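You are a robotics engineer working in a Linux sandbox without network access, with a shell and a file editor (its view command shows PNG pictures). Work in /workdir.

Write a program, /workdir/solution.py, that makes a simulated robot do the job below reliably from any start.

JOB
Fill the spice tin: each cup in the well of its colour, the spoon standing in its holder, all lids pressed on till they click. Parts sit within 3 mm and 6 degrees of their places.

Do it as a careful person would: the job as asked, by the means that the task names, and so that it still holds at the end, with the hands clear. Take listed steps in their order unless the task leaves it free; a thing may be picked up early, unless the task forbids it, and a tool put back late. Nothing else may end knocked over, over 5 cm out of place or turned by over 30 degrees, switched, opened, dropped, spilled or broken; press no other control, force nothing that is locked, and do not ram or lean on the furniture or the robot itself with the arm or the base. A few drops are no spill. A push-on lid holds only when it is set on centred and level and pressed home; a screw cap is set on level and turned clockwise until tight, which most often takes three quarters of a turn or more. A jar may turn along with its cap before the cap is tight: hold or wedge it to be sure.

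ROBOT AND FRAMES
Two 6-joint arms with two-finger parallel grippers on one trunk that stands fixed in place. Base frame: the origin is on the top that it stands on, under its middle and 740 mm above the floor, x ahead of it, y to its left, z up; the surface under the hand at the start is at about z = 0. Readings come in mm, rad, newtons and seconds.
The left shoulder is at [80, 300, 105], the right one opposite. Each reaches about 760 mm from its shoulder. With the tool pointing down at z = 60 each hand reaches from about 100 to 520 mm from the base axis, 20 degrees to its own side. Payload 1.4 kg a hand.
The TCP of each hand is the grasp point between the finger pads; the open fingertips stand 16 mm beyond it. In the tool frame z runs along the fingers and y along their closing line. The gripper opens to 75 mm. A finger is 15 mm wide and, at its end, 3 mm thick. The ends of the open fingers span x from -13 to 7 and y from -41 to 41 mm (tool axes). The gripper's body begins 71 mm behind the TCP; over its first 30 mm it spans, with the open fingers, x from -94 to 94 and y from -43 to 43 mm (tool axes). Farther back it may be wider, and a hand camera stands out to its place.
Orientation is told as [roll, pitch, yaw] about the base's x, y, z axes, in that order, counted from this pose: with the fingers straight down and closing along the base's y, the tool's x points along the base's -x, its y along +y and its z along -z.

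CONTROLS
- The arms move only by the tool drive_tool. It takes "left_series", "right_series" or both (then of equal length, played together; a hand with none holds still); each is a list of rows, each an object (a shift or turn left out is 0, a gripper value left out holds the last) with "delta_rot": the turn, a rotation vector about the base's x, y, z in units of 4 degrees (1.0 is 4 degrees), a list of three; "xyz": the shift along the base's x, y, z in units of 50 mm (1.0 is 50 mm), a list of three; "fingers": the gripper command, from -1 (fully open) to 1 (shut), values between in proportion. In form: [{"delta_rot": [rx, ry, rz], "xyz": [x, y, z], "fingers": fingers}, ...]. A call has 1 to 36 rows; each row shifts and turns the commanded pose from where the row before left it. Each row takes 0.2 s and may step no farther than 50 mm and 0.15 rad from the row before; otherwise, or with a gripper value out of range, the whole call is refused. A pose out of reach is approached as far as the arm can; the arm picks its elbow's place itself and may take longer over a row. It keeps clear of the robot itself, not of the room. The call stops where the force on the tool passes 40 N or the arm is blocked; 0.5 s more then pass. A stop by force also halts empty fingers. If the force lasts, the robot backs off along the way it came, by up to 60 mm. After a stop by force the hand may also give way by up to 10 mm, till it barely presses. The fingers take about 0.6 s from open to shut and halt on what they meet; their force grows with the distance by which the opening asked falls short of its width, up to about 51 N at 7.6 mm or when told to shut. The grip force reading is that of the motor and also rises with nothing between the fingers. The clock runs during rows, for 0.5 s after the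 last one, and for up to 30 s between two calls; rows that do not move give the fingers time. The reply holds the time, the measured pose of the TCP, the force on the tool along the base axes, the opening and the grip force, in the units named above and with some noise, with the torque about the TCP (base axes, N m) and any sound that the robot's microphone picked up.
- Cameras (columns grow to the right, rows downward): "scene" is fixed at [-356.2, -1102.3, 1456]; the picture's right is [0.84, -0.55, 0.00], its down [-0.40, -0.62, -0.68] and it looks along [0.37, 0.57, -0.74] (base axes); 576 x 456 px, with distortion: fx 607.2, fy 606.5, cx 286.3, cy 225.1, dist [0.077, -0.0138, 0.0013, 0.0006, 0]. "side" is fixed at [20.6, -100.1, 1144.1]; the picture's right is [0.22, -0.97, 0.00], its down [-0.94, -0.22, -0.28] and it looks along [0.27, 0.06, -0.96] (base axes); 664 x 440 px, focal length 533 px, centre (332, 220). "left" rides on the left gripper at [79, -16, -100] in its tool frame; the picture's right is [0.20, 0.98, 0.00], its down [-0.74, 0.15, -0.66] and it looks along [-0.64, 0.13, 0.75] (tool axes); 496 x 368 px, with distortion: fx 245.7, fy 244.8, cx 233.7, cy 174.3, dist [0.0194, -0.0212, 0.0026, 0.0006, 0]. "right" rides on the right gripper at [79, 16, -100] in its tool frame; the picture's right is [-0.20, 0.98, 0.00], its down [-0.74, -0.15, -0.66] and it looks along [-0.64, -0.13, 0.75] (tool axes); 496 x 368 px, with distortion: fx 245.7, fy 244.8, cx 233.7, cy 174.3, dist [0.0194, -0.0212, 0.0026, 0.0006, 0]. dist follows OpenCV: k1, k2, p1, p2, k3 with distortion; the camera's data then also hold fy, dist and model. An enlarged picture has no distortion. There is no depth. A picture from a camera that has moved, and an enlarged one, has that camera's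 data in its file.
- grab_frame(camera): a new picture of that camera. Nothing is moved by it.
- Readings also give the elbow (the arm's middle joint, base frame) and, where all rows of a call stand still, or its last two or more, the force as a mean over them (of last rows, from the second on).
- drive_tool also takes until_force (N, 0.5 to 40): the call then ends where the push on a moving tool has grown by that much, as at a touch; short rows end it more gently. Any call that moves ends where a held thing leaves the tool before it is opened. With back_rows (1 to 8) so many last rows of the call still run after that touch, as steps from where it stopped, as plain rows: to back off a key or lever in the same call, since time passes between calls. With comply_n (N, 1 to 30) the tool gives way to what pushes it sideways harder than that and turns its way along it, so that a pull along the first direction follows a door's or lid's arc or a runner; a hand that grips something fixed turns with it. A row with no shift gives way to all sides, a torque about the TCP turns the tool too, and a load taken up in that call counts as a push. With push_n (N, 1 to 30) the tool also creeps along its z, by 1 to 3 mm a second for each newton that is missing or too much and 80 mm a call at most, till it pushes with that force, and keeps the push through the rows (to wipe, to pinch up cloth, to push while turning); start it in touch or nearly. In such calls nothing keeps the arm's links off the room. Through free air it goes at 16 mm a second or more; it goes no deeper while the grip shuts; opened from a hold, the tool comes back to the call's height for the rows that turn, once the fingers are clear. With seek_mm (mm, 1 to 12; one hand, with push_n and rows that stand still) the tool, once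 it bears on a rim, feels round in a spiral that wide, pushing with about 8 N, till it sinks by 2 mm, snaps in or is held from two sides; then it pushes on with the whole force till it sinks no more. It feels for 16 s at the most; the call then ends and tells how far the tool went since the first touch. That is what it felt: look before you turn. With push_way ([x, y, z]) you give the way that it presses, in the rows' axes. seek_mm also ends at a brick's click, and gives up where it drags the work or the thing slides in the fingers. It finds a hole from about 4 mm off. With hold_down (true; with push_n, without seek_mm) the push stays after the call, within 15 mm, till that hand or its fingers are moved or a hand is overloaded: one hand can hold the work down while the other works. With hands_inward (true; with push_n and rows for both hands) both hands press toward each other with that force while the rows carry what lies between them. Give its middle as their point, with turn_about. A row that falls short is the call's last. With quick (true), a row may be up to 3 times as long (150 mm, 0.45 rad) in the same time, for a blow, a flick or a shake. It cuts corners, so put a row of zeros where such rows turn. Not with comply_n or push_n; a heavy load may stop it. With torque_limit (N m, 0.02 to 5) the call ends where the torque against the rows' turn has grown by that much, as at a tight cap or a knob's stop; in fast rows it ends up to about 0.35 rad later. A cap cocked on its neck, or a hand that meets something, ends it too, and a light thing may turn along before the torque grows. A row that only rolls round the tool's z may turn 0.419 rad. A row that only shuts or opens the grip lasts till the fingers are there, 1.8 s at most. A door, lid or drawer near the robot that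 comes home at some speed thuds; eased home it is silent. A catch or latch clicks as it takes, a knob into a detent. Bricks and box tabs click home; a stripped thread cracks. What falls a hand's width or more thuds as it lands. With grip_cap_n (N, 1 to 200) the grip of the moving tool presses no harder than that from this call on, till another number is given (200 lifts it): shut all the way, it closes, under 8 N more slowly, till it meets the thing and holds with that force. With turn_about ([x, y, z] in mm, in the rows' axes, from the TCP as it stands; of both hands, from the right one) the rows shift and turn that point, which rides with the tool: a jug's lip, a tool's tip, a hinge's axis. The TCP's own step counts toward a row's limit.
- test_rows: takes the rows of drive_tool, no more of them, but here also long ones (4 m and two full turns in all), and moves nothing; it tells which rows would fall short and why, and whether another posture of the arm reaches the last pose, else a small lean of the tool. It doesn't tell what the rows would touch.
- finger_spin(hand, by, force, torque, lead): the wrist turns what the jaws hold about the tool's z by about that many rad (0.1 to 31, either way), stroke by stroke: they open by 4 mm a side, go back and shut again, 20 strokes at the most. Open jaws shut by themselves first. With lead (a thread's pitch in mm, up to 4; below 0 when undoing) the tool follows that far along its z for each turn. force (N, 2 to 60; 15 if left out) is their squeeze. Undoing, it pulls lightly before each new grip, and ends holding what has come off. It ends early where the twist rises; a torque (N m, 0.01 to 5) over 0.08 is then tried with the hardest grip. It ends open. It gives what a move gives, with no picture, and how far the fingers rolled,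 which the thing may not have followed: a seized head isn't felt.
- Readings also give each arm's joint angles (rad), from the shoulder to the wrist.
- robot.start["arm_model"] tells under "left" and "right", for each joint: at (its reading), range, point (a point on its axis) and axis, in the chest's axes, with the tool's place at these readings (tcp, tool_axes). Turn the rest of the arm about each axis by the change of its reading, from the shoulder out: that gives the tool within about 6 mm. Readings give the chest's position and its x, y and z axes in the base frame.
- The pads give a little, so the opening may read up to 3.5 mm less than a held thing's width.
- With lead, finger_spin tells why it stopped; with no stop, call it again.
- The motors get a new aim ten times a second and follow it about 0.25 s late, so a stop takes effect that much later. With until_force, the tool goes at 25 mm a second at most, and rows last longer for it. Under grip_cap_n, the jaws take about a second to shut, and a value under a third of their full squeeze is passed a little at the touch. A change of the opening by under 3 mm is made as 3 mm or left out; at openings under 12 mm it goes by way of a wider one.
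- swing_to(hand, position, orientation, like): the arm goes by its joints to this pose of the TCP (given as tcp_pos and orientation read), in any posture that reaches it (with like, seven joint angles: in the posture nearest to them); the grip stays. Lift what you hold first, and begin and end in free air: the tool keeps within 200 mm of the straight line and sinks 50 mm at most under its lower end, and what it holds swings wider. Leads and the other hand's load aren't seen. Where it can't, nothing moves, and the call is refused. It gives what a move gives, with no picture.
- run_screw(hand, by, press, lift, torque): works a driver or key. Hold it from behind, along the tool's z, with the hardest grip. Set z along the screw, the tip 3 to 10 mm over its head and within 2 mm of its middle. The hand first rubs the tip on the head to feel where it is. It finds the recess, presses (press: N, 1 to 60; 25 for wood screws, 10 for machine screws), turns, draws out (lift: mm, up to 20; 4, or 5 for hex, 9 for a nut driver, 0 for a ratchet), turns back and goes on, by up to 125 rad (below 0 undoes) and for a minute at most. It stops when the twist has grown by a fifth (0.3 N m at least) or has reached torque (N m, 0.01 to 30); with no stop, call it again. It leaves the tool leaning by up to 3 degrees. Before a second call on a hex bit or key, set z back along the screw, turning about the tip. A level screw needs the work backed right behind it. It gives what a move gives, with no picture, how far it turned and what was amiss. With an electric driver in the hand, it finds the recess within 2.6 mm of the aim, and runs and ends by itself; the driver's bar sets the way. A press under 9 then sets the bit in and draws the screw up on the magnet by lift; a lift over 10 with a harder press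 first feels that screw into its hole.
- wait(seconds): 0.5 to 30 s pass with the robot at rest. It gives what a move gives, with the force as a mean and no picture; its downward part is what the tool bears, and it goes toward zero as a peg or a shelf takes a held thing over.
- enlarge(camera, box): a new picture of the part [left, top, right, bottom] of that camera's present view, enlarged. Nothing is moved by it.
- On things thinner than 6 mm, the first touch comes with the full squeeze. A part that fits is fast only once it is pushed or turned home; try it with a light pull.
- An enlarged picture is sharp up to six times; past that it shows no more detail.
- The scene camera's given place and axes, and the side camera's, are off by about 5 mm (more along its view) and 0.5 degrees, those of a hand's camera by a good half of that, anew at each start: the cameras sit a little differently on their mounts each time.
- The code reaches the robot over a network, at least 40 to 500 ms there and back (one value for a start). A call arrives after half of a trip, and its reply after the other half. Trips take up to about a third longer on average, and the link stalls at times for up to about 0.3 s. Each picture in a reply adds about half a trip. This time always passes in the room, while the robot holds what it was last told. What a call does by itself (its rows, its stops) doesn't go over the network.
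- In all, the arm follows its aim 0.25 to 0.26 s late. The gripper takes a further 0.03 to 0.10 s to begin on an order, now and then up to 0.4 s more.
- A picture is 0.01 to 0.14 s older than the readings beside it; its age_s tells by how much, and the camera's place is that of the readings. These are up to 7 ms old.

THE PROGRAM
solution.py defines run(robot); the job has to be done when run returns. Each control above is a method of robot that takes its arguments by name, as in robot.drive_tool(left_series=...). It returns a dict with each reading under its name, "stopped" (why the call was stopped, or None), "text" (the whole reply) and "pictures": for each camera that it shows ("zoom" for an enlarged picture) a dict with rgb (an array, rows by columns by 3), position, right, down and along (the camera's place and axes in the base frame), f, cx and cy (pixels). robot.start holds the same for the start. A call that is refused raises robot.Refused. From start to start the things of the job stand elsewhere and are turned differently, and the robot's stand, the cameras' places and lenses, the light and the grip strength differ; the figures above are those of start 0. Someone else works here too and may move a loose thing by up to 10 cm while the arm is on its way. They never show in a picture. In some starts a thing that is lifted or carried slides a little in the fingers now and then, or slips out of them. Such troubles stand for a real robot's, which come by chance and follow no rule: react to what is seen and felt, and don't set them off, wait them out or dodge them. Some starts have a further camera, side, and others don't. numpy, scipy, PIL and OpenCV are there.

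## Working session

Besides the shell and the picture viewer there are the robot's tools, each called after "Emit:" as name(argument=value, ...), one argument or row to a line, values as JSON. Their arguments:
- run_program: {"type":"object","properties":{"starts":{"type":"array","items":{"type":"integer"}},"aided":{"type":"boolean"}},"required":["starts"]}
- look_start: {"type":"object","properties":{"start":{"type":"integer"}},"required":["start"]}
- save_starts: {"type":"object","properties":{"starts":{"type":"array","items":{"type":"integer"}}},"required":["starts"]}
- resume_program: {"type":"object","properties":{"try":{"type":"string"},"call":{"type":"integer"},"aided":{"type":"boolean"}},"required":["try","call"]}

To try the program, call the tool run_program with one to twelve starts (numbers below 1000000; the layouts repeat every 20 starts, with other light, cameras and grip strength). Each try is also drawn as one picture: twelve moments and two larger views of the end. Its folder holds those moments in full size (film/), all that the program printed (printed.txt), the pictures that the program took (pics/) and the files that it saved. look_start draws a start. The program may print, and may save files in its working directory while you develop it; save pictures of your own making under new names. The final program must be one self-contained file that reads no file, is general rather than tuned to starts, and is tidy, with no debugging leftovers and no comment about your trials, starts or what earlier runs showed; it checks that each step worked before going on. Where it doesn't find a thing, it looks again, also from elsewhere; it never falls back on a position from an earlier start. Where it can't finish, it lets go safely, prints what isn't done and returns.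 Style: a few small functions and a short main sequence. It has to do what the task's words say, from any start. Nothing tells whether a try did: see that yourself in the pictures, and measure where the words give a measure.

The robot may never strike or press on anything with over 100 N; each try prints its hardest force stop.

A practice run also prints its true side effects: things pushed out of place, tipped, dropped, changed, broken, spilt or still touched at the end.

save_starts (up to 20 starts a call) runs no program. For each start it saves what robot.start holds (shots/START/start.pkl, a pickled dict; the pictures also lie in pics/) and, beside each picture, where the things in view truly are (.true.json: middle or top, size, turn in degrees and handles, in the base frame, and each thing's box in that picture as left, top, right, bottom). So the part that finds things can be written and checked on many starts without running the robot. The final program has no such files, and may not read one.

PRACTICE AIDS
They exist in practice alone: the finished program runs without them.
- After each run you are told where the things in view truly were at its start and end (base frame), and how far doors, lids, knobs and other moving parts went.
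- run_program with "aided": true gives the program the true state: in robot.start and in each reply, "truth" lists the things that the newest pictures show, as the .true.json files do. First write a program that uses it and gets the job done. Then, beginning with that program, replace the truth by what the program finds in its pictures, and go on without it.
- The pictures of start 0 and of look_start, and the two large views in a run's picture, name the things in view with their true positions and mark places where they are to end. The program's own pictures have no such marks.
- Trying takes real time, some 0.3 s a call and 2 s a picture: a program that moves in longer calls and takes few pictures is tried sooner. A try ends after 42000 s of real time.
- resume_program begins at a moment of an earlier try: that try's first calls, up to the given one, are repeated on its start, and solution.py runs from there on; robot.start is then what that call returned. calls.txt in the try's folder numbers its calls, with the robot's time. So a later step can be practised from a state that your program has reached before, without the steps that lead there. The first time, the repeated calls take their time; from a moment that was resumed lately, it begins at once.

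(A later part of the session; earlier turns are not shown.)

```bash
cd /workdir && cmp solution.py final_v7.py && echo same && wc -l solution.py && ls && cat ends.py
```

```text
same
1679 solution.py
an1.py
an2.py
an3.py
an4.py
base.py
build.sh
col
dev.py
e1.py
e2.py
e3.py
ed.py
ends.py
f1.py
f2.py
f3.py
f4.py
fallen.pkl
final.sh
final_v1.py
final_v2.py
final_v3.py
final_v4.py
final_v5.py
final_v6.py
final_v7.py
fing.pkl
fing2.pkl
fl.py
k1.py
k2.py
k3.py
k4.py
k5.py
k6.py
kin.py
kin2.py
lying.pkl
mkstate.py
mont.py
moved.py
ns.py
o.py
ov.py
pics
plot.py
pn.py
prof.py
pv.py
rec.pkl
runs
shots
show.py
skew.pkl
solution.py
sq.py
src
src_v4b
src_v5
src_v6
src_v7
st80.pkl
start0
state.py
stats.py
t1.py
t10.py
t11.py
t12.py
t13.py
t14.py
t15.py
t16.py
t17.py
t18.py
t19.py
t2.py
t20.py
t21.py
t22.py
t23.py
t24.py
t25.py
t26.py
t27.py
t28.py
t29.py
t3.py
t30.py
t31.py
t32.py
t33.py
t34.py
t35.py
t36.py
t37.py
t38.py
t39.py
t4.py
t40.py
t41.py
t42.py
t43.py
t44.py
t45.py
t46.py
t47.py
t48.py
t49.py
t5.py
t50.py
t51.py
t6.py
t60.py
t61.py
t62.py
t63.py
t64.py
t65.py
t66.py
t67.py
t68.py
t69.py
t7.py
t70.py
t71.py
t72.py
t73.py
t74.py
t75.py
t8.py
t80.py
t81.py
t82.py
t83.py
t9.py
tint.pkl
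tr.py
tt.py
u.py
undefined.py
unused.py
vis.py
why.py
whyw.py
whyw2.py
x1.py
x10.py
x11.py
x12.py
x13.py
x2.py
x3.py
x4.py
x5.py
x6.py
x7.py
x8.py
x9.py
import sys,glob,cv2,numpy as np
tiles=[]
for run in sorted(glob.glob('runs/%s_start*'%sys.argv[1])):
    a=cv2.imread(sorted(glob.glob(run+'/film/*'))[-1])[40:330,150:540]
    a=cv2.resize(a,(390,290));cv2.putText(a,run[-3:],(5,20),0,0.7,(0,255,255),2);tiles.append(a)
while len(tiles)%4: tiles.append(0*tiles[0])
cv2.imwrite('pics/m.jpg',np.vstack([np.hstack(tiles[i:i+4]) for i in range(0,len(tiles),4)]))
```

View /workdir/pics/m.jpg

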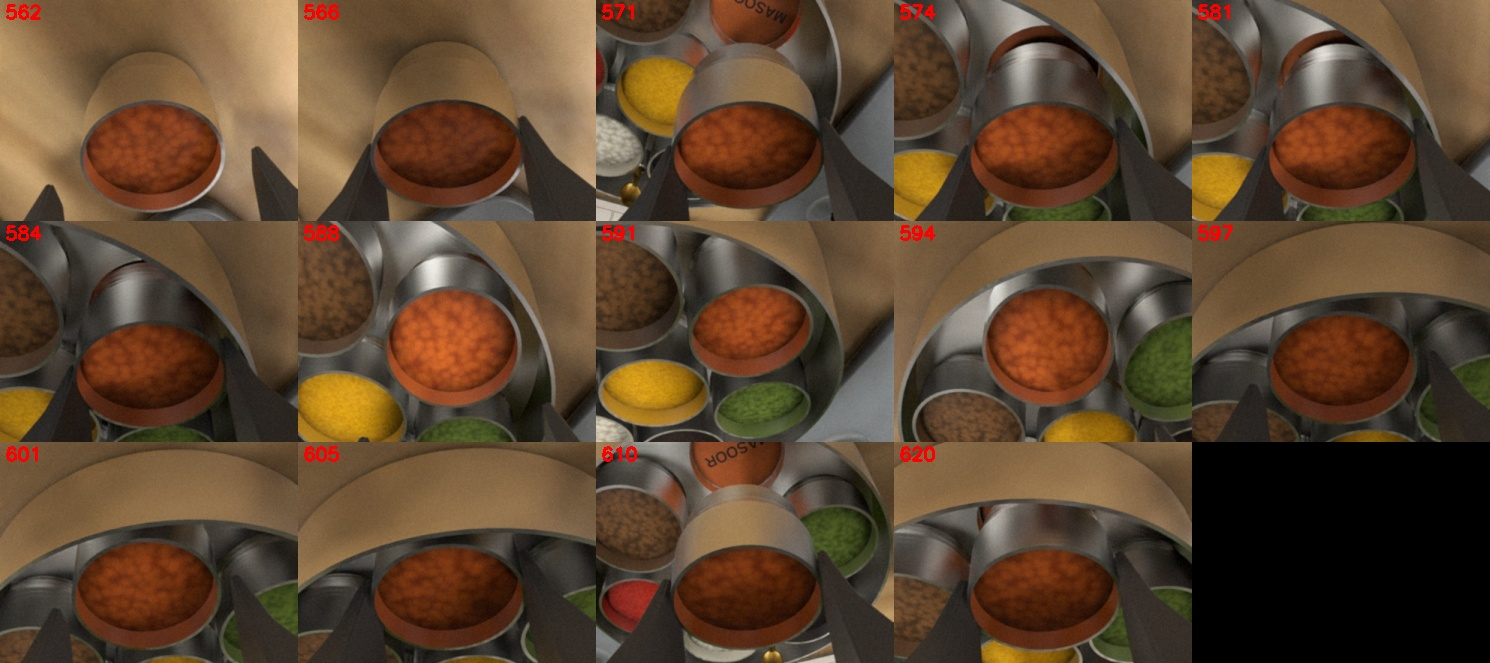

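Emit:
run_program(
  starts=[700,701,702,703,704,705,706,707,708,709],
)

```text
start 700: the program ran to its end; ended at 1332 s after 871 calls; force stops 0; side effects: none; picture: runs/065_start700/film.png
truly, at the start (base frame, mm): round spice tin middle [377.0, -86.0, 25.0], turned -84.0 degrees; little brass spoon middle [447.0, 369.0, 30.0], turned -90.0 degrees; mustard cup middle [237.0, 94.0, 25.0], turned -90.0 degrees; masoor cup middle [237.0, 186.0, 25.0], turned -90.0 degrees; turmeric cup middle [238.0, 278.0, 25.0], turned -90.0 degrees; fennel cup middle [239.0, 370.0, 25.0], turned -90.0 degrees; cumin cup middle [341.0, 94.0, 25.0], turned -90.0 degrees; chilli cup middle [341.0, 186.0, 25.0], turned -90.0 degrees; urad cup middle [342.0, 278.0, 25.0], turned -90.0 degrees; clear cup lid middle [343.0, 370.0, 16.0], turned -90.0 degrees; clear cup lid middle [445.0, 93.0, 16.0], turned -90.0 degrees; clear cup lid middle [445.0, 185.0, 16.0], turned -90.0 degrees; clear cup lid middle [446.0, 277.0, 16.0], turned -90.0 degrees; clear cup lid middle [221.0, -308.0, 16.0], turned -84.0 degrees; clear cup lid middle [324.0, -297.0, 16.0], turned -84.0 degrees; clear cup lid middle [427.0, -285.0, 16.0], turned -84.0 degrees
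truly, at the end (base frame, mm): round spice tin middle [377.0, -86.0, 25.0], turned -85.0 degrees; little brass spoon middle [459.0, -78.0, 38.0], turned -85.0 degrees; mustard cup middle [427.0, -52.0, 25.0], turned -105.0 degrees; masoor cup middle [321.0, -61.0, 25.0], turned 144.0 degrees; turmeric cup middle [377.0, -87.0, 25.0], turned 161.0 degrees; fennel cup middle [371.0, -26.0, 25.0], turned -149.0 degrees; cumin cup middle [327.0, -122.0, 25.0], turned -124.0 degrees; chilli cup middle [382.0, -148.0, 25.0], turned -134.0 degrees; urad cup middle [432.0, -113.0, 25.0], turned 141.0 degrees; clear cup lid middle [327.0, -122.0, 53.0], turned 154.0 degrees; clear cup lid middle [432.0, -113.0, 53.0], turned -169.0 degrees; clear cup lid middle [427.0, -52.0, 53.0], turned -176.0 degrees; clear cup lid middle [382.0, -148.0, 53.0], turned 162.0 degrees; clear cup lid middle [321.0, -61.0, 53.0], turned -22.0 degrees; clear cup lid middle [371.0, -26.0, 53.0], turned -42.0 degrees; clear cup lid middle [377.0, -87.0, 53.0], turned -53.0 degrees
The tin is filled and closed.

start 701: the program ran to its end; ended at 1463 s after 816 calls; force stops 0; side effects: none; picture: runs/065_start701/film.png
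truly, at the start (base frame, mm): round spice tin middle [345.0, -199.0, 25.0], turned -89.0 degrees; little brass spoon middle [412.0, 263.0, 30.0], turned -89.0 degrees; mustard cup middle [207.0, -16.0, 25.0], turned -89.0 degrees; masoor cup middle [206.0, 76.0, 25.0], turned -89.0 degrees; turmeric cup middle [205.0, 168.0, 25.0], turned -89.0 degrees; fennel cup middle [203.0, 260.0, 25.0], turned -89.0 degrees; cumin cup middle [311.0, -14.0, 25.0], turned -89.0 degrees; chilli cup middle [310.0, 78.0, 25.0], turned -89.0 degrees; urad cup middle [309.0, 170.0, 25.0], turned -89.0 degrees; clear cup lid middle [307.0, 262.0, 16.0], turned -89.0 degrees; clear cup lid middle [415.0, -13.0, 16.0], turned -89.0 degrees; clear cup lid middle [414.0, 79.0, 16.0], turned -89.0 degrees; clear cup lid middle [413.0, 171.0, 16.0], turned -89.0 degrees; clear cup lid middle [197.0, -387.0, 16.0], turned -92.0 degrees; clear cup lid middle [301.0, -391.0, 16.0], turned -92.0 degrees; clear cup lid middle [405.0, -394.0, 16.0], turned -92.0 degrees
truly, at the end (base frame, mm): round spice tin middle [347.0, -200.0, 25.0], turned -90.0 degrees; little brass spoon middle [430.0, -199.0, 38.0], turned -90.0 degrees; mustard cup middle [400.0, -169.0, 25.0], turned -106.0 degrees; masoor cup middle [295.0, -169.0, 25.0], turned 171.0 degrees; turmeric cup middle [347.0, -200.0, 25.0], turned -143.0 degrees; fennel cup middle [348.0, -138.0, 25.0], turned -122.0 degrees; cumin cup middle [294.0, -230.0, 25.0], turned -127.0 degrees; chilli cup middle [348.0, -260.0, 25.0], turned -73.0 degrees; urad cup middle [400.0, -230.0, 25.0], turned -164.0 degrees; clear cup lid middle [348.0, -138.0, 53.0], turned 180.0 degrees; clear cup lid middle [400.0, -169.0, 53.0], turned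 -109.0 degrees; clear cup lid middle [348.0, -260.0, 53.0], turned -179.0 degrees; clear cup lid middle [294.0, -230.0, 53.0], turned 178.0 degrees; clear cup lid middle [295.0, -169.0, 53.0], turned -12.0 degrees; clear cup lid middle [347.0, -200.0, 53.0], turned -52.0 degrees; clear cup lid middle [400.0, -230.0, 53.0], turned -62.0 degrees
Trouble with the lid of the mustard cup: the lid is not to be seen
The tin is filled and closed.

start 702: the program ran to its end; ended at 1493 s after 959 calls; force stops 0; side effects: none; picture: runs/065_start702/film.png
truly, at the start (base frame, mm): round spice tin middle [393.0, -106.0, 25.0], turned -80.0 degrees; little brass spoon middle [450.0, 373.0, 30.0], turned -88.0 degrees; mustard cup middle [252.0, 90.0, 25.0], turned -88.0 degrees; masoor cup middle [248.0, 182.0, 25.0], turned -88.0 degrees; turmeric cup middle [245.0, 274.0, 25.0], turned -88.0 degrees; fennel cup middle [241.0, 366.0, 25.0], turned -88.0 degrees; cumin cup middle [356.0, 94.0, 25.0], turned -88.0 degrees; chilli cup middle [352.0, 186.0, 25.0], turned -88.0 degrees; urad cup middle [349.0, 278.0, 25.0], turned -88.0 degrees; clear cup lid middle [345.0, 369.0, 16.0], turned -88.0 degrees; clear cup lid middle [460.0, 98.0, 16.0], turned -88.0 degrees; clear cup lid middle [456.0, 189.0, 16.0], turned -88.0 degrees; clear cup lid middle [453.0, 281.0, 16.0], turned -88.0 degrees; clear cup lid middle [247.0, -294.0, 16.0], turned -92.0 degrees; clear cup lid middle [351.0, -297.0, 16.0], turned -92.0 degrees; clear cup lid middle [455.0, -300.0, 16.0], turned -92.0 degrees
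truly, at the end (base frame, mm): round spice tin middle [393.0, -105.0, 25.0], turned -80.0 degrees; little brass spoon middle [474.0, -91.0, 38.0], turned -80.0 degrees; mustard cup middle [439.0, -66.0, 25.0], turned -94.0 degrees; masoor cup middle [335.0, -86.0, 25.0], turned 142.0 degrees; turmeric cup middle [393.0, -106.0, 25.0], turned 166.0 degrees; fennel cup middle [382.0, -45.0, 25.0], turned -155.0 degrees; cumin cup middle [347.0, -146.0, 25.0], turned -170.0 degrees; chilli cup middle [404.0, -166.0, 25.0], turned -128.0 degrees; urad cup middle [452.0, -126.0, 25.0], turned 141.0 degrees; clear cup lid middle [382.0, -45.0, 53.0], turned 160.0 degrees; clear cup lid middle [439.0, -66.0, 53.0], turned -167.0 degrees; clear cup lid middle [404.0, -166.0, 53.0], turned 173.0 degrees; clear cup lid middle [347.0, -146.0, 53.0], turned 166.0 degrees; clear cup lid middle [335.0, -86.0, 53.0], turned -50.0 degrees; clear cup lid middle [393.0, -106.0, 53.0], turned -62.0 degrees; clear cup lid middle [452.0, -126.0, 53.0], turned -68.0 degrees
Trouble with the fennel cup: stopped in row 8 (left hand): the held thing left the tool; the commanded pose is now the measured one
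Trouble with the fennel cup: stopped in row 6 (right hand): the held thing left the tool; the commanded pose is now the measured one
The tin is filled and closed.

start 703: the program ran to its end; ended at 1605 s after 975 calls; force stops 0; side effects: none; picture: runs/065_start703/film.png
truly, at the start (base frame, mm): round spice tin middle [388.0, -107.0, 25.0], turned -91.0 degrees; little brass spoon middle [445.0, 349.0, 30.0], turned -89.0 degrees; mustard cup middle [240.0, 71.0, 25.0], turned -89.0 degrees; masoor cup middle [239.0, 163.0, 25.0], turned -89.0 degrees; turmeric cup middle [238.0, 255.0, 25.0], turned -89.0 degrees; fennel cup middle [237.0, 347.0, 25.0], turned -89.0 degrees; cumin cup middle [344.0, 72.0, 25.0], turned -89.0 degrees; chilli cup middle [343.0, 164.0, 25.0], turned -89.0 degrees; urad cup middle [342.0, 256.0, 25.0], turned -89.0 degrees; clear cup lid middle [341.0, 348.0, 16.0], turned -89.0 degrees; clear cup lid middle [448.0, 73.0, 16.0], turned -89.0 degrees; clear cup lid middle [447.0, 165.0, 16.0], turned -89.0 degrees; clear cup lid middle [446.0, 257.0, 16.0], turned -89.0 degrees; clear cup lid middle [251.0, -276.0, 16.0], turned -90.0 degrees; clear cup lid middle [355.0, -277.0, 16.0], turned -90.0 degrees; clear cup lid middle [459.0, -277.0, 16.0], turned -90.0 degrees
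truly, at the end (base frame, mm): round spice tin middle [390.0, -107.0, 25.0], turned -91.0 degrees; little brass spoon middle [473.0, -109.0, 38.0], turned -90.0 degrees; mustard cup middle [443.0, -78.0, 25.0], turned -104.0 degrees; masoor cup middle [337.0, -76.0, 25.0], turned 170.0 degrees; turmeric cup middle [389.0, -107.0, 25.0], turned 169.0 degrees; fennel cup middle [390.0, -46.0, 25.0], turned -156.0 degrees; cumin cup middle [336.0, -137.0, 25.0], turned -130.0 degrees; chilli cup middle [389.0, -169.0, 25.0], turned -129.0 degrees; urad cup middle [442.0, -139.0, 25.0], turned 138.0 degrees; clear cup lid middle [390.0, -46.0, 53.0], turned 155.0 degrees; clear cup lid middle [337.0, -76.0, 53.0], turned -159.0 degrees; clear cup lid middle [336.0, -137.0, 53.0], turned -174.0 degrees; clear cup lid middle [389.0, -169.0, 53.0], turned 165.0 degrees; clear cup lid middle [389.0, -107.0, 53.0], turned -61.0 degrees; clear cup lid middle [442.0, -139.0, 53.0], turned -73.0 degrees; clear cup lid middle [443.0, -78.0, 53.0], turned -64.0 degrees
Trouble with the lid of the mustard cup: the lid did not click
Trouble with the lid of the chilli cup: the lid is not to be seen
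The tin is filled and closed.

start 704: the program ran to its end; ended at 1605 s after 872 calls; force stops 0; side effects: none; picture: runs/065_start704/film.png
truly, at the start (base frame, mm): round spice tin middle [361.0, -272.0, 25.0], turned -89.0 degrees; little brass spoon middle [447.0, 208.0, 30.0], turned -88.0 degrees; mustard cup middle [250.0, -76.0, 25.0], turned -88.0 degrees; masoor cup middle [246.0, 16.0, 25.0], turned -88.0 degrees; turmeric cup middle [242.0, 108.0, 25.0], turned -88.0 degrees; fennel cup middle [239.0, 200.0, 25.0], turned -88.0 degrees; cumin cup middle [354.0, -72.0, 25.0], turned -88.0 degrees; chilli cup middle [350.0, 20.0, 25.0], turned -88.0 degrees; urad cup middle [346.0, 112.0, 25.0], turned -88.0 degrees; clear cup lid middle [343.0, 204.0, 16.0], turned -88.0 degrees; clear cup lid middle [458.0, -68.0, 16.0], turned -88.0 degrees; clear cup lid middle [454.0, 24.0, 16.0], turned -88.0 degrees; clear cup lid middle [450.0, 116.0, 16.0], turned -88.0 degrees; clear cup lid middle [240.0, -447.0, 16.0], turned -89.0 degrees; clear cup lid middle [344.0, -445.0, 16.0], turned -89.0 degrees; clear cup lid middle [448.0, -442.0, 16.0], turned -89.0 degrees
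truly, at the end (base frame, mm): round spice tin middle [365.0, -273.0, 25.0], turned -90.0 degrees; little brass spoon middle [447.0, -272.0, 38.0], turned -90.0 degrees; mustard cup middle [419.0, -242.0, 25.0], turned -86.0 degrees; masoor cup middle [313.0, -243.0, 25.0], turned -175.0 degrees; turmeric cup middle [366.0, -274.0, 25.0], turned -145.0 degrees; fennel cup middle [366.0, -213.0, 25.0], turned 115.0 degrees; cumin cup middle [313.0, -305.0, 25.0], turned -117.0 degrees; chilli cup middle [365.0, -334.0, 25.0], turned -63.0 degrees; urad cup middle [418.0, -305.0, 25.0], turned 177.0 degrees; clear cup lid middle [313.0, -305.0, 53.0], turned 173.0 degrees; clear cup lid middle [419.0, -242.0, 53.0], turned -121.0 degrees; clear cup lid middle [365.0, -334.0, 53.0], turned -171.0 degrees; clear cup lid middle [366.0, -213.0, 53.0], turned -164.0 degrees; clear cup lid middle [313.0, -243.0, 53.0], turned -31.0 degrees; clear cup lid middle [366.0, -274.0, 53.0], turned -56.0 degrees; clear cup lid middle [418.0, -305.0, 53.0], turned -71.0 degrees
Trouble with the spoon: stopped in row 6 (right hand): the held thing left the tool; the commanded pose is now the measured one
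Trouble with the cumin cup: the cumin is not to be seen
Trouble with the lid of the chilli cup: the lid did not click
The tin is filled and closed.

start 705: the program ran to its end; ended at 1507 s after 928 calls; force stops 0; side effects: none; picture: runs/065_start705/film.png
truly, at the start (base frame, mm): round spice tin middle [378.0, -204.0, 25.0], turned -92.0 degrees; little brass spoon middle [468.0, 253.0, 30.0], turned -90.0 degrees; mustard cup middle [260.0, -23.0, 25.0], turned -90.0 degrees; masoor cup middle [260.0, 69.0, 25.0], turned -90.0 degrees; turmeric cup middle [260.0, 161.0, 25.0], turned -90.0 degrees; fennel cup middle [260.0, 253.0, 25.0], turned -90.0 degrees; cumin cup middle [364.0, -23.0, 25.0], turned -90.0 degrees; chilli cup middle [364.0, 69.0, 25.0], turned -90.0 degrees; urad cup middle [364.0, 161.0, 25.0], turned -90.0 degrees; clear cup lid middle [364.0, 253.0, 16.0], turned -90.0 degrees; clear cup lid middle [468.0, -23.0, 16.0], turned -90.0 degrees; clear cup lid middle [468.0, 69.0, 16.0], turned -90.0 degrees; clear cup lid middle [468.0, 161.0, 16.0], turned -90.0 degrees; clear cup lid middle [244.0, -387.0, 16.0], turned -87.0 degrees; clear cup lid middle [347.0, -382.0, 16.0], turned -87.0 degrees; clear cup lid middle [451.0, -377.0, 16.0], turned -87.0 degrees
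truly, at the end (base frame, mm): round spice tin middle [379.0, -203.0, 25.0], turned -92.0 degrees; little brass spoon middle [461.0, -205.0, 38.0], turned -90.0 degrees; mustard cup middle [433.0, -173.0, 25.0], turned -99.0 degrees; masoor cup middle [326.0, -171.0, 25.0], turned -179.0 degrees; turmeric cup middle [378.0, -202.0, 25.0], turned -89.0 degrees; fennel cup middle [380.0, -142.0, 25.0], turned -79.0 degrees; cumin cup middle [325.0, -233.0, 25.0], turned -116.0 degrees; chilli cup middle [378.0, -265.0, 25.0], turned -63.0 degrees; urad cup middle [431.0, -235.0, 25.0], turned -169.0 degrees; clear cup lid middle [380.0, -142.0, 53.0], turned -166.0 degrees; clear cup lid middle [433.0, -173.0, 53.0], turned -146.0 degrees; clear cup lid middle [378.0, -265.0, 53.0], turned -165.0 degrees; clear cup lid middle [326.0, -233.0, 53.0], turned -171.0 degrees; clear cup lid middle [326.0, -171.0, 53.0], turned -39.0 degrees; clear cup lid middle [378.0, -202.0, 53.0], turned -58.0 degrees; clear cup lid middle [431.0, -235.0, 53.0], turned -68.0 degrees
Trouble with squaring the spoon: the spoon's bowl is not in line with the fingers
Trouble with the fennel cup: the fennel is not to be seen
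The tin is filled and closed.

start 706: the program ran to its end; ended at 1361 s after 771 calls; force stops 0; side effects: none; picture: runs/065_start706/film.png
truly, at the start (base frame, mm): round spice tin middle [384.0, -300.0, 25.0], turned -88.0 degrees; little brass spoon middle [439.0, 176.0, 30.0], turned -87.0 degrees; mustard cup middle [245.0, -111.0, 25.0], turned -87.0 degrees; masoor cup middle [240.0, -19.0, 25.0], turned -87.0 degrees; turmeric cup middle [236.0, 73.0, 25.0], turned -87.0 degrees; fennel cup middle [231.0, 165.0, 25.0], turned -87.0 degrees; cumin cup middle [349.0, -105.0, 25.0], turned -87.0 degrees; chilli cup middle [344.0, -14.0, 25.0], turned -87.0 degrees; urad cup middle [339.0, 78.0, 25.0], turned -87.0 degrees; clear cup lid middle [335.0, 170.0, 16.0], turned -87.0 degrees; clear cup lid middle [453.0, -100.0, 16.0], turned -87.0 degrees; clear cup lid middle [448.0, -8.0, 16.0], turned -87.0 degrees; clear cup lid middle [443.0, 84.0, 16.0], turned -87.0 degrees; clear cup lid middle [243.0, -489.0, 16.0], turned -90.0 degrees; clear cup lid middle [347.0, -488.0, 16.0], turned -90.0 degrees; clear cup lid middle [451.0, -488.0, 16.0], turned -90.0 degrees
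truly, at the end (base frame, mm): round spice tin middle [386.0, -300.0, 25.0], turned -88.0 degrees; little brass spoon middle [468.0, -298.0, 38.0], turned -89.0 degrees; mustard cup middle [438.0, -268.0, 25.0], turned -89.0 degrees; masoor cup middle [332.0, -270.0, 25.0], turned -171.0 degrees; turmeric cup middle [386.0, -300.0, 25.0], turned -155.0 degrees; fennel cup middle [384.0, -239.0, 25.0], turned 147.0 degrees; cumin cup middle [334.0, -332.0, 25.0], turned -107.0 degrees; chilli cup middle [389.0, -362.0, 25.0], turned -61.0 degrees; urad cup middle [439.0, -329.0, 25.0], turned -148.0 degrees; clear cup lid middle [334.0, -332.0, 53.0], turned 167.0 degrees; clear cup lid middle [439.0, -329.0, 53.0], turned -117.0 degrees; clear cup lid middle [389.0, -362.0, 53.0], turned -138.0 degrees; clear cup lid middle [384.0, -239.0, 53.0], turned -170.0 degrees; clear cup lid middle [332.0, -270.0, 53.0], turned -36.0 degrees; clear cup lid middle [386.0, -300.0, 53.0], turned -54.0 degrees; clear cup lid middle [438.0, -268.0, 53.0], turned -59.0 degrees
The tin is filled and closed.

start 707: the program ran to its end; ended at 1498 s after 901 calls; force stops 0; side effects: none; picture: runs/065_start707/film.png
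truly, at the start (base frame, mm): round spice tin middle [332.0, -100.0, 25.0], turned -90.0 degrees; little brass spoon middle [408.0, 353.0, 30.0], turned -94.0 degrees; mustard cup middle [182.0, 93.0, 25.0], turned -94.0 degrees; masoor cup middle [188.0, 184.0, 25.0], turned -94.0 degrees; turmeric cup middle [194.0, 276.0, 25.0], turned -94.0 degrees; fennel cup middle [201.0, 368.0, 25.0], turned -94.0 degrees; cumin cup middle [285.0, 85.0, 25.0], turned -94.0 degrees; chilli cup middle [292.0, 177.0, 25.0], turned -94.0 degrees; urad cup middle [298.0, 269.0, 25.0], turned -94.0 degrees; clear cup lid middle [304.0, 361.0, 16.0], turned -94.0 degrees; clear cup lid middle [389.0, 78.0, 16.0], turned -94.0 degrees; clear cup lid middle [395.0, 170.0, 16.0], turned -94.0 degrees; clear cup lid middle [402.0, 262.0, 16.0], turned -94.0 degrees; clear cup lid middle [206.0, -277.0, 16.0], turned -94.0 degrees; clear cup lid middle [310.0, -285.0, 16.0], turned -94.0 degrees; clear cup lid middle [414.0, -293.0, 16.0], turned -94.0 degrees
truly, at the end (base frame, mm): round spice tin middle [333.0, -100.0, 25.0], turned -90.0 degrees; little brass spoon middle [416.0, -100.0, 38.0], turned -91.0 degrees; mustard cup middle [386.0, -69.0, 25.0], turned -120.0 degrees; masoor cup middle [280.0, -69.0, 25.0], turned 125.0 degrees; turmeric cup middle [333.0, -100.0, 25.0], turned 153.0 degrees; fennel cup middle [334.0, -39.0, 25.0], turned -165.0 degrees; cumin cup middle [280.0, -131.0, 25.0], turned -139.0 degrees; chilli cup middle [333.0, -160.0, 25.0], turned -136.0 degrees; urad cup middle [387.0, -130.0, 25.0], turned 87.0 degrees; clear cup lid middle [280.0, -69.0, 53.0], turned 162.0 degrees; clear cup lid middle [333.0, -160.0, 53.0], turned -172.0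 degrees; clear cup lid middle [280.0, -131.0, 53.0], turned -174.0 degrees; clear cup lid middle [334.0, -39.0, 53.0], turned 178.0 degrees; clear cup lid middle [333.0, -100.0, 53.0], turned -40.0 degrees; clear cup lid middle [387.0, -130.0, 53.0], turned -71.0 degrees; clear cup lid middle [386.0, -69.0, 53.0], turned -61.0 degrees
The tin is filled and closed.

start 708: the program ran to its end; ended at 2045 s after 1021 calls; force stops 1, the hardest at 40 N; side effects: none; picture: runs/065_start708/film.png
truly, at the start (base frame, mm): round spice tin middle [406.0, -83.0, 25.0], turned -88.0 degrees; little brass spoon middle [449.0, 377.0, 30.0], turned -88.0 degrees; mustard cup middle [252.0, 93.0, 25.0], turned -88.0 degrees; masoor cup middle [248.0, 185.0, 25.0], turned -88.0 degrees; turmeric cup middle [245.0, 277.0, 25.0], turned -88.0 degrees; fennel cup middle [241.0, 369.0, 25.0], turned -88.0 degrees; cumin cup middle [356.0, 97.0, 25.0], turned -88.0 degrees; chilli cup middle [352.0, 189.0, 25.0], turned -88.0 degrees; urad cup middle [348.0, 281.0, 25.0], turned -88.0 degrees; clear cup lid middle [345.0, 373.0, 16.0], turned -88.0 degrees; clear cup lid middle [460.0, 102.0, 16.0], turned -88.0 degrees; clear cup lid middle [456.0, 193.0, 16.0], turned -88.0 degrees; clear cup lid middle [452.0, 285.0, 16.0], turned -88.0 degrees; clear cup lid middle [246.0, -291.0, 16.0], turned -90.0 degrees; clear cup lid middle [350.0, -292.0, 16.0], turned -90.0 degrees; clear cup lid middle [454.0, -293.0, 16.0], turned -90.0 degrees
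truly, at the end (base frame, mm): round spice tin middle [406.0, -83.0, 25.0], turned -88.0 degrees; little brass spoon middle [490.0, -82.0, 38.0], turned -90.0 degrees; mustard cup middle [459.0, -50.0, 25.0], turned -102.0 degrees; masoor cup middle [354.0, -54.0, 25.0], turned 137.0 degrees; turmeric cup middle [406.0, -83.0, 25.0], turned 134.0 degrees; fennel cup middle [405.0, -21.0, 25.0], turned -146.0 degrees; cumin cup middle [355.0, -116.0, 25.0], turned -121.0 degrees; chilli cup middle [408.0, -144.0, 25.0], turned -133.0 degrees; urad cup middle [461.0, -112.0, 25.0], turned 129.0 degrees; clear cup lid middle [354.0, -54.0, 53.0], turned 160.0 degrees; clear cup lid middle [459.0, -50.0, 53.0], turned -167.0 degrees; clear cup lid middle [408.0, -144.0, 53.0], turned 172.0 degrees; clear cup lid middle [355.0, -116.0, 53.0], turned 169.0 degrees; clear cup lid middle [405.0, -21.0, 53.0], turned -47.0 degrees; clear cup lid middle [406.0, -83.0, 53.0], turned -60.0 degrees; clear cup lid middle [461.0, -112.0, 53.0], turned -65.0 degrees
Trouble with the turmeric cup: the turmeric is not where it was
Trouble with the lid of the mustard cup: the lid is not where it was
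Trouble with the lid of the chilli cup: the lid is not where it was
Trouble with the lid of the chilli cup: there is no way to move the lid
Trouble with the lid of the fennel cup: stopped in row 1 (left hand): the force on the tool passed its limit at 40 N (the readings are from after the stop); the commanded pose is now the measured one
The tin is filled and closed.

start 709: the program ran to its end; ended at 1274 s after 792 calls; force stops 0; side effects: none; picture: runs/065_start709/film.png
truly, at the start (base frame, mm): round spice tin middle [404.0, -248.0, 25.0], turned -88.0 degrees; little brass spoon middle [464.0, 210.0, 30.0], turned -92.0 degrees; mustard cup middle [243.0, -56.0, 25.0], turned -92.0 degrees; masoor cup middle [247.0, 36.0, 25.0], turned -92.0 degrees; turmeric cup middle [251.0, 127.0, 25.0], turned -92.0 degrees; fennel cup middle [255.0, 219.0, 25.0], turned -92.0 degrees; cumin cup middle [347.0, -61.0, 25.0], turned -92.0 degrees; chilli cup middle [351.0, 31.0, 25.0], turned -92.0 degrees; urad cup middle [355.0, 123.0, 25.0], turned -92.0 degrees; clear cup lid middle [359.0, 215.0, 16.0], turned -92.0 degrees; clear cup lid middle [451.0, -65.0, 16.0], turned -92.0 degrees; clear cup lid middle [455.0, 27.0, 16.0], turned -92.0 degrees; clear cup lid middle [459.0, 118.0, 16.0], turned -92.0 degrees; clear cup lid middle [260.0, -425.0, 16.0], turned -90.0 degrees; clear cup lid middle [364.0, -425.0, 16.0], turned -90.0 degrees; clear cup lid middle [468.0, -425.0, 16.0], turned -90.0 degrees
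truly, at the end (base frame, mm): round spice tin middle [406.0, -247.0, 25.0], turned -88.0 degrees; little brass spoon middle [487.0, -245.0, 38.0], turned -88.0 degrees; mustard cup middle [458.0, -215.0, 25.0], turned -96.0 degrees; masoor cup middle [351.0, -218.0, 25.0], turned -176.0 degrees; turmeric cup middle [405.0, -249.0, 25.0], turned -150.0 degrees; fennel cup middle [403.0, -186.0, 25.0], turned 116.0 degrees; cumin cup middle [353.0, -280.0, 25.0], turned -118.0 degrees; chilli cup middle [408.0, -309.0, 25.0], turned -68.0 degrees; urad cup middle [459.0, -276.0, 25.0], turned -171.0 degrees; clear cup lid middle [403.0, -186.0, 53.0], turned -176.0 degrees; clear cup lid middle [458.0, -215.0, 53.0], turned -111.0 degrees; clear cup lid middle [408.0, -309.0, 53.0], turned -176.0 degrees; clear cup lid middle [353.0, -280.0, 53.0], turned 174.0 degrees; clear cup lid middle [351.0, -218.0, 53.0], turned -44.0 degrees; clear cup lid middle [405.0, -249.0, 53.0], turned -62.0 degrees; clear cup lid middle [459.0, -276.0, 53.0], turned -71.0 degrees
The tin is filled and closed.
```

```bash
cd /workdir
ls runs/065_start700 runs/065_start700/film; ls runs/065_start700/pics | tail -8
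cat > /tmp/meas.py <<'E'
import numpy as np
# tin x,y,turn ; spoon x,y,z,turn ; mustard, masoor, turmeric, fennel, cumin, chilli, urad
R={
700:((377,-86,-85),(459,-78,38,-85),[(427,-52),(321,-61),(377,-87),(371,-26),(327,-122),(382,-148),(432,-113)]),
701:((347,-200,-90),(430,-199,38,-90),[(400,-169),(295,-169),(347,-200),(348,-138),(294,-230),(348,-260),(400,-230)]),
702:((393,-105,-80),(474,-91,38,-80),[(439,-66),(335,-86),(393,-106),(382,-45),(347,-146),(404,-166),(452,-126)]),
703:((390,-107,-91),(473,-109,38,-90),[(443,-78),(337,-76),(389,-107),(390,-46),(336,-137),(389,-169),(442,-139)]),
704:((365,-273,-90),(447,-272,38,-90),[(419,-242),(313,-243),(366,-274),(366,-213),(313,-305),(365,-334),(418,-305)]),
705:((379,-203,-92),(461,-205,38,-90),[(433,-173),(326,-171),(378,-202),(380,-142),(325,-233),(378,-265),(431,-235)]),
706:((386,-300,-88),(468,-298,38,-89),[(438,-268),(332,-270),(386,-300),(384,-239),(334,-332),(389,-362),(439,-329)]),
707:((333,-100,-90),(416,-100,38,-91),[(386,-69),(280,-69),(333,-100),(334,-39),(280,-131),(333,-160),(387,-130)]),
708:((406,-83,-88),(490,-82,38,-90),[(459,-50),(354,-54),(406,-83),(405,-21),(355,-116),(408,-144),(461,-112)]),
709:((406,-247,-88),(487,-245,38,-88),[(458,-215),(351,-218),(405,-249),(403,-186),(353,-280),(408,-309),(459,-276)]),
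}
ang=[30,150,None,90,210,270,330]
for s,(t,sp,cups) in R.items():
    a=np.radians(t[2]+90);M=np.array([[np.cos(a),-np.sin(a)],[np.sin(a),np.cos(a)]]);c=np.array(t[:2])
    e=[np.linalg.norm(np.array(p)-c-(M@(61*np.array([np.cos(np.radians(g)),np.sin(np.radians(g))])) if g is not None else 0)) for p,g in zip(cups,ang)]
    print(s,'worst cup %.1f'%max(e),'spoon %.1f mm'%np.linalg.norm(np.array(sp[:2])-c-M@[82.5,0]),'%d deg'%(sp[3]-t[2]))
E
python /tmp/meas.py; grep -n "^HOLDER\|^WELL\|^RING" solution.py; python ends.py 065
```

```text
runs/065_start700:
calls.txt
film
film.png
pics
printed.txt
solution.py

runs/065_start700/film:
00_0s.png
01_41s.png
02_102s.png
03_148s.png
04_210s.png
05_328s.png
06_455s.png
07_697s.png
08_815s.png
09_954s.png
10_1175s.png
11_1332s.png
910_right.json
910_right.png
919_right.json
919_right.png
922_right.json
922_right.png
924_right.json
924_right.png
700 worst cup 1.3 spoon 0.8 mm 0 deg
701 worst cup 1.4 spoon 1.1 mm 0 deg
702 worst cup 2.0 spoon 0.4 mm 0 deg
703 worst cup 1.1 spoon 0.8 mm 1 deg
704 worst cup 1.7 spoon 1.1 mm 0 deg
705 worst cup 1.5 spoon 1.0 mm 2 deg
706 worst cup 1.4 spoon 1.0 mm -1 deg
707 worst cup 1.3 spoon 0.5 mm -1 deg
708 worst cup 1.9 spoon 2.4 mm -2 deg
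709 worst cup 2.2 spoon 1.7 mm 0 deg
332:WELLS = {"turmeric": np.zeros(3), "urad": 61.3 * heading(-30), "mustard": 61.3 * heading(30),
335:HOLDER = np.array([82.2, 0.0, 29.3])              # the mouth of the spoon's holder
```

View /workdir/pics/m.jpg

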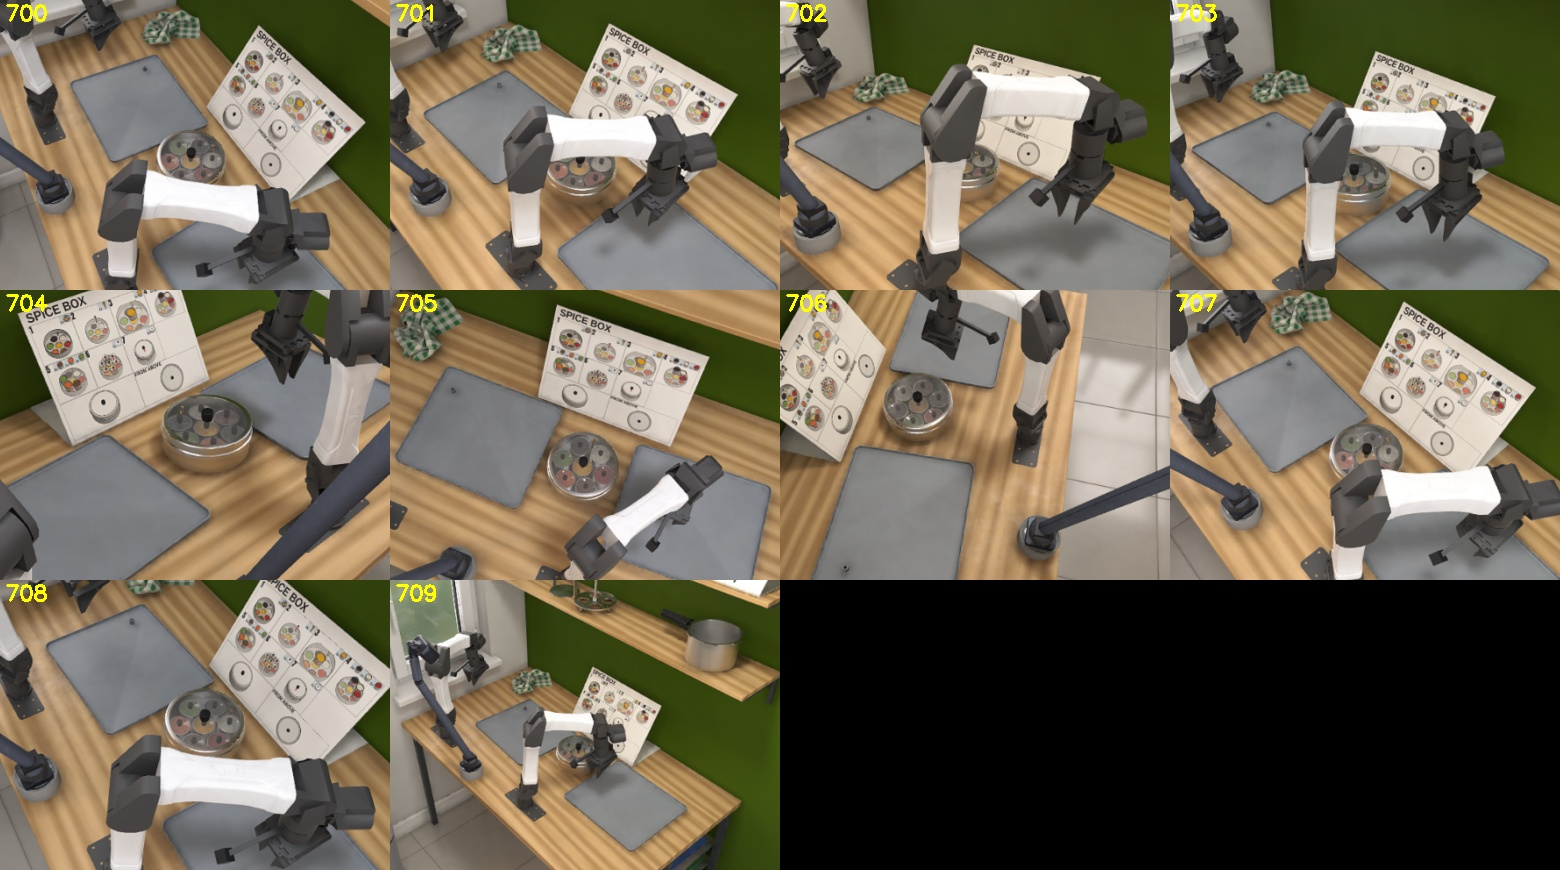

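```bash
cd /workdir && cat > /tmp/last.py <<'E'
import glob,cv2,numpy as np,os
tiles=[]
for run in sorted(glob.glob('runs/064_start*'))+sorted(glob.glob('runs/065_start*')):
    ps=sorted(glob.glob(run+'/pics/*.png'),key=lambda p:int(os.path.basename(p).split('_')[0]))
    a=cv2.resize(cv2.imread(ps[-1]),(330,245));cv2.putText(a,run[-3:],(5,20),0,0.7,(0,255,255),2);tiles.append(a)
cv2.imwrite('pics/m1.jpg',np.vstack([np.hstack(tiles[i:i+5]) for i in range(0,len(tiles),5)]))
E
python /tmp/last.py; tail -12 runs/065_start708/calls.txt | cut -c1-220; for r in runs/065_start*; do echo $r $(grep -ci click $r/calls.txt); done; grep -n -i "click" solution.py; sed -n '/^def run(/,$p' solution.py
```

```text
1010 2024.9 s drive_tool
1011 2025.3 s grab_frame
1012 2027.6 s drive_tool
1013 2028.0 s grab_frame
1014 2030.7 s drive_tool
1015 2031.9 s drive_tool
1016 2033.7 s drive_tool
1017 2035.4 s drive_tool
1018 2037.1 s drive_tool
1019 2038.4 s drive_tool
1020 2040.5 s drive_tool
1021 2044.6 s drive_tool
runs/065_start700 0
runs/065_start701 0
runs/065_start702 0
runs/065_start703 0
runs/065_start704 0
runs/065_start705 0
runs/065_start706 0
runs/065_start707 0
runs/065_start708 0
runs/065_start709 0
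163:        self.clicked = False                             # whether a lid has clicked since it last took something
234:            self.clicked |= "snap" in str(reply.get("heard"))
308:        """Press straight down, harder and harder, till something clicks."""
313:            if self.clicked:
1156:    arm.held, arm.grasp, arm.clicked = thing, grasp, False
1246:        if arm.clicked:
1594:    """Set a lid on, let go of its knob, and press beside the knob till it clicks."""
1596:    if not (lid and arm.clicked):
1605:    if not arm.clicked:
1606:        raise Trouble(f"the {name} did not click")
1623:    if thing and (arm.clicked or not holds(arm, thing)):
def run(robot):
    scene, undone, stuck = Scene(robot), [], False
    for label, step, *arguments in job_steps():
        if stuck or not persist(scene, label, step, *arguments):
            undone.append(label)
            stuck |= step is not square_spoon          # no other step builds on that one
    persist(scene, "parking", park_both)
    print("Not done: " + ", ".join(undone) if undone else "The tin is filled and closed.")
```

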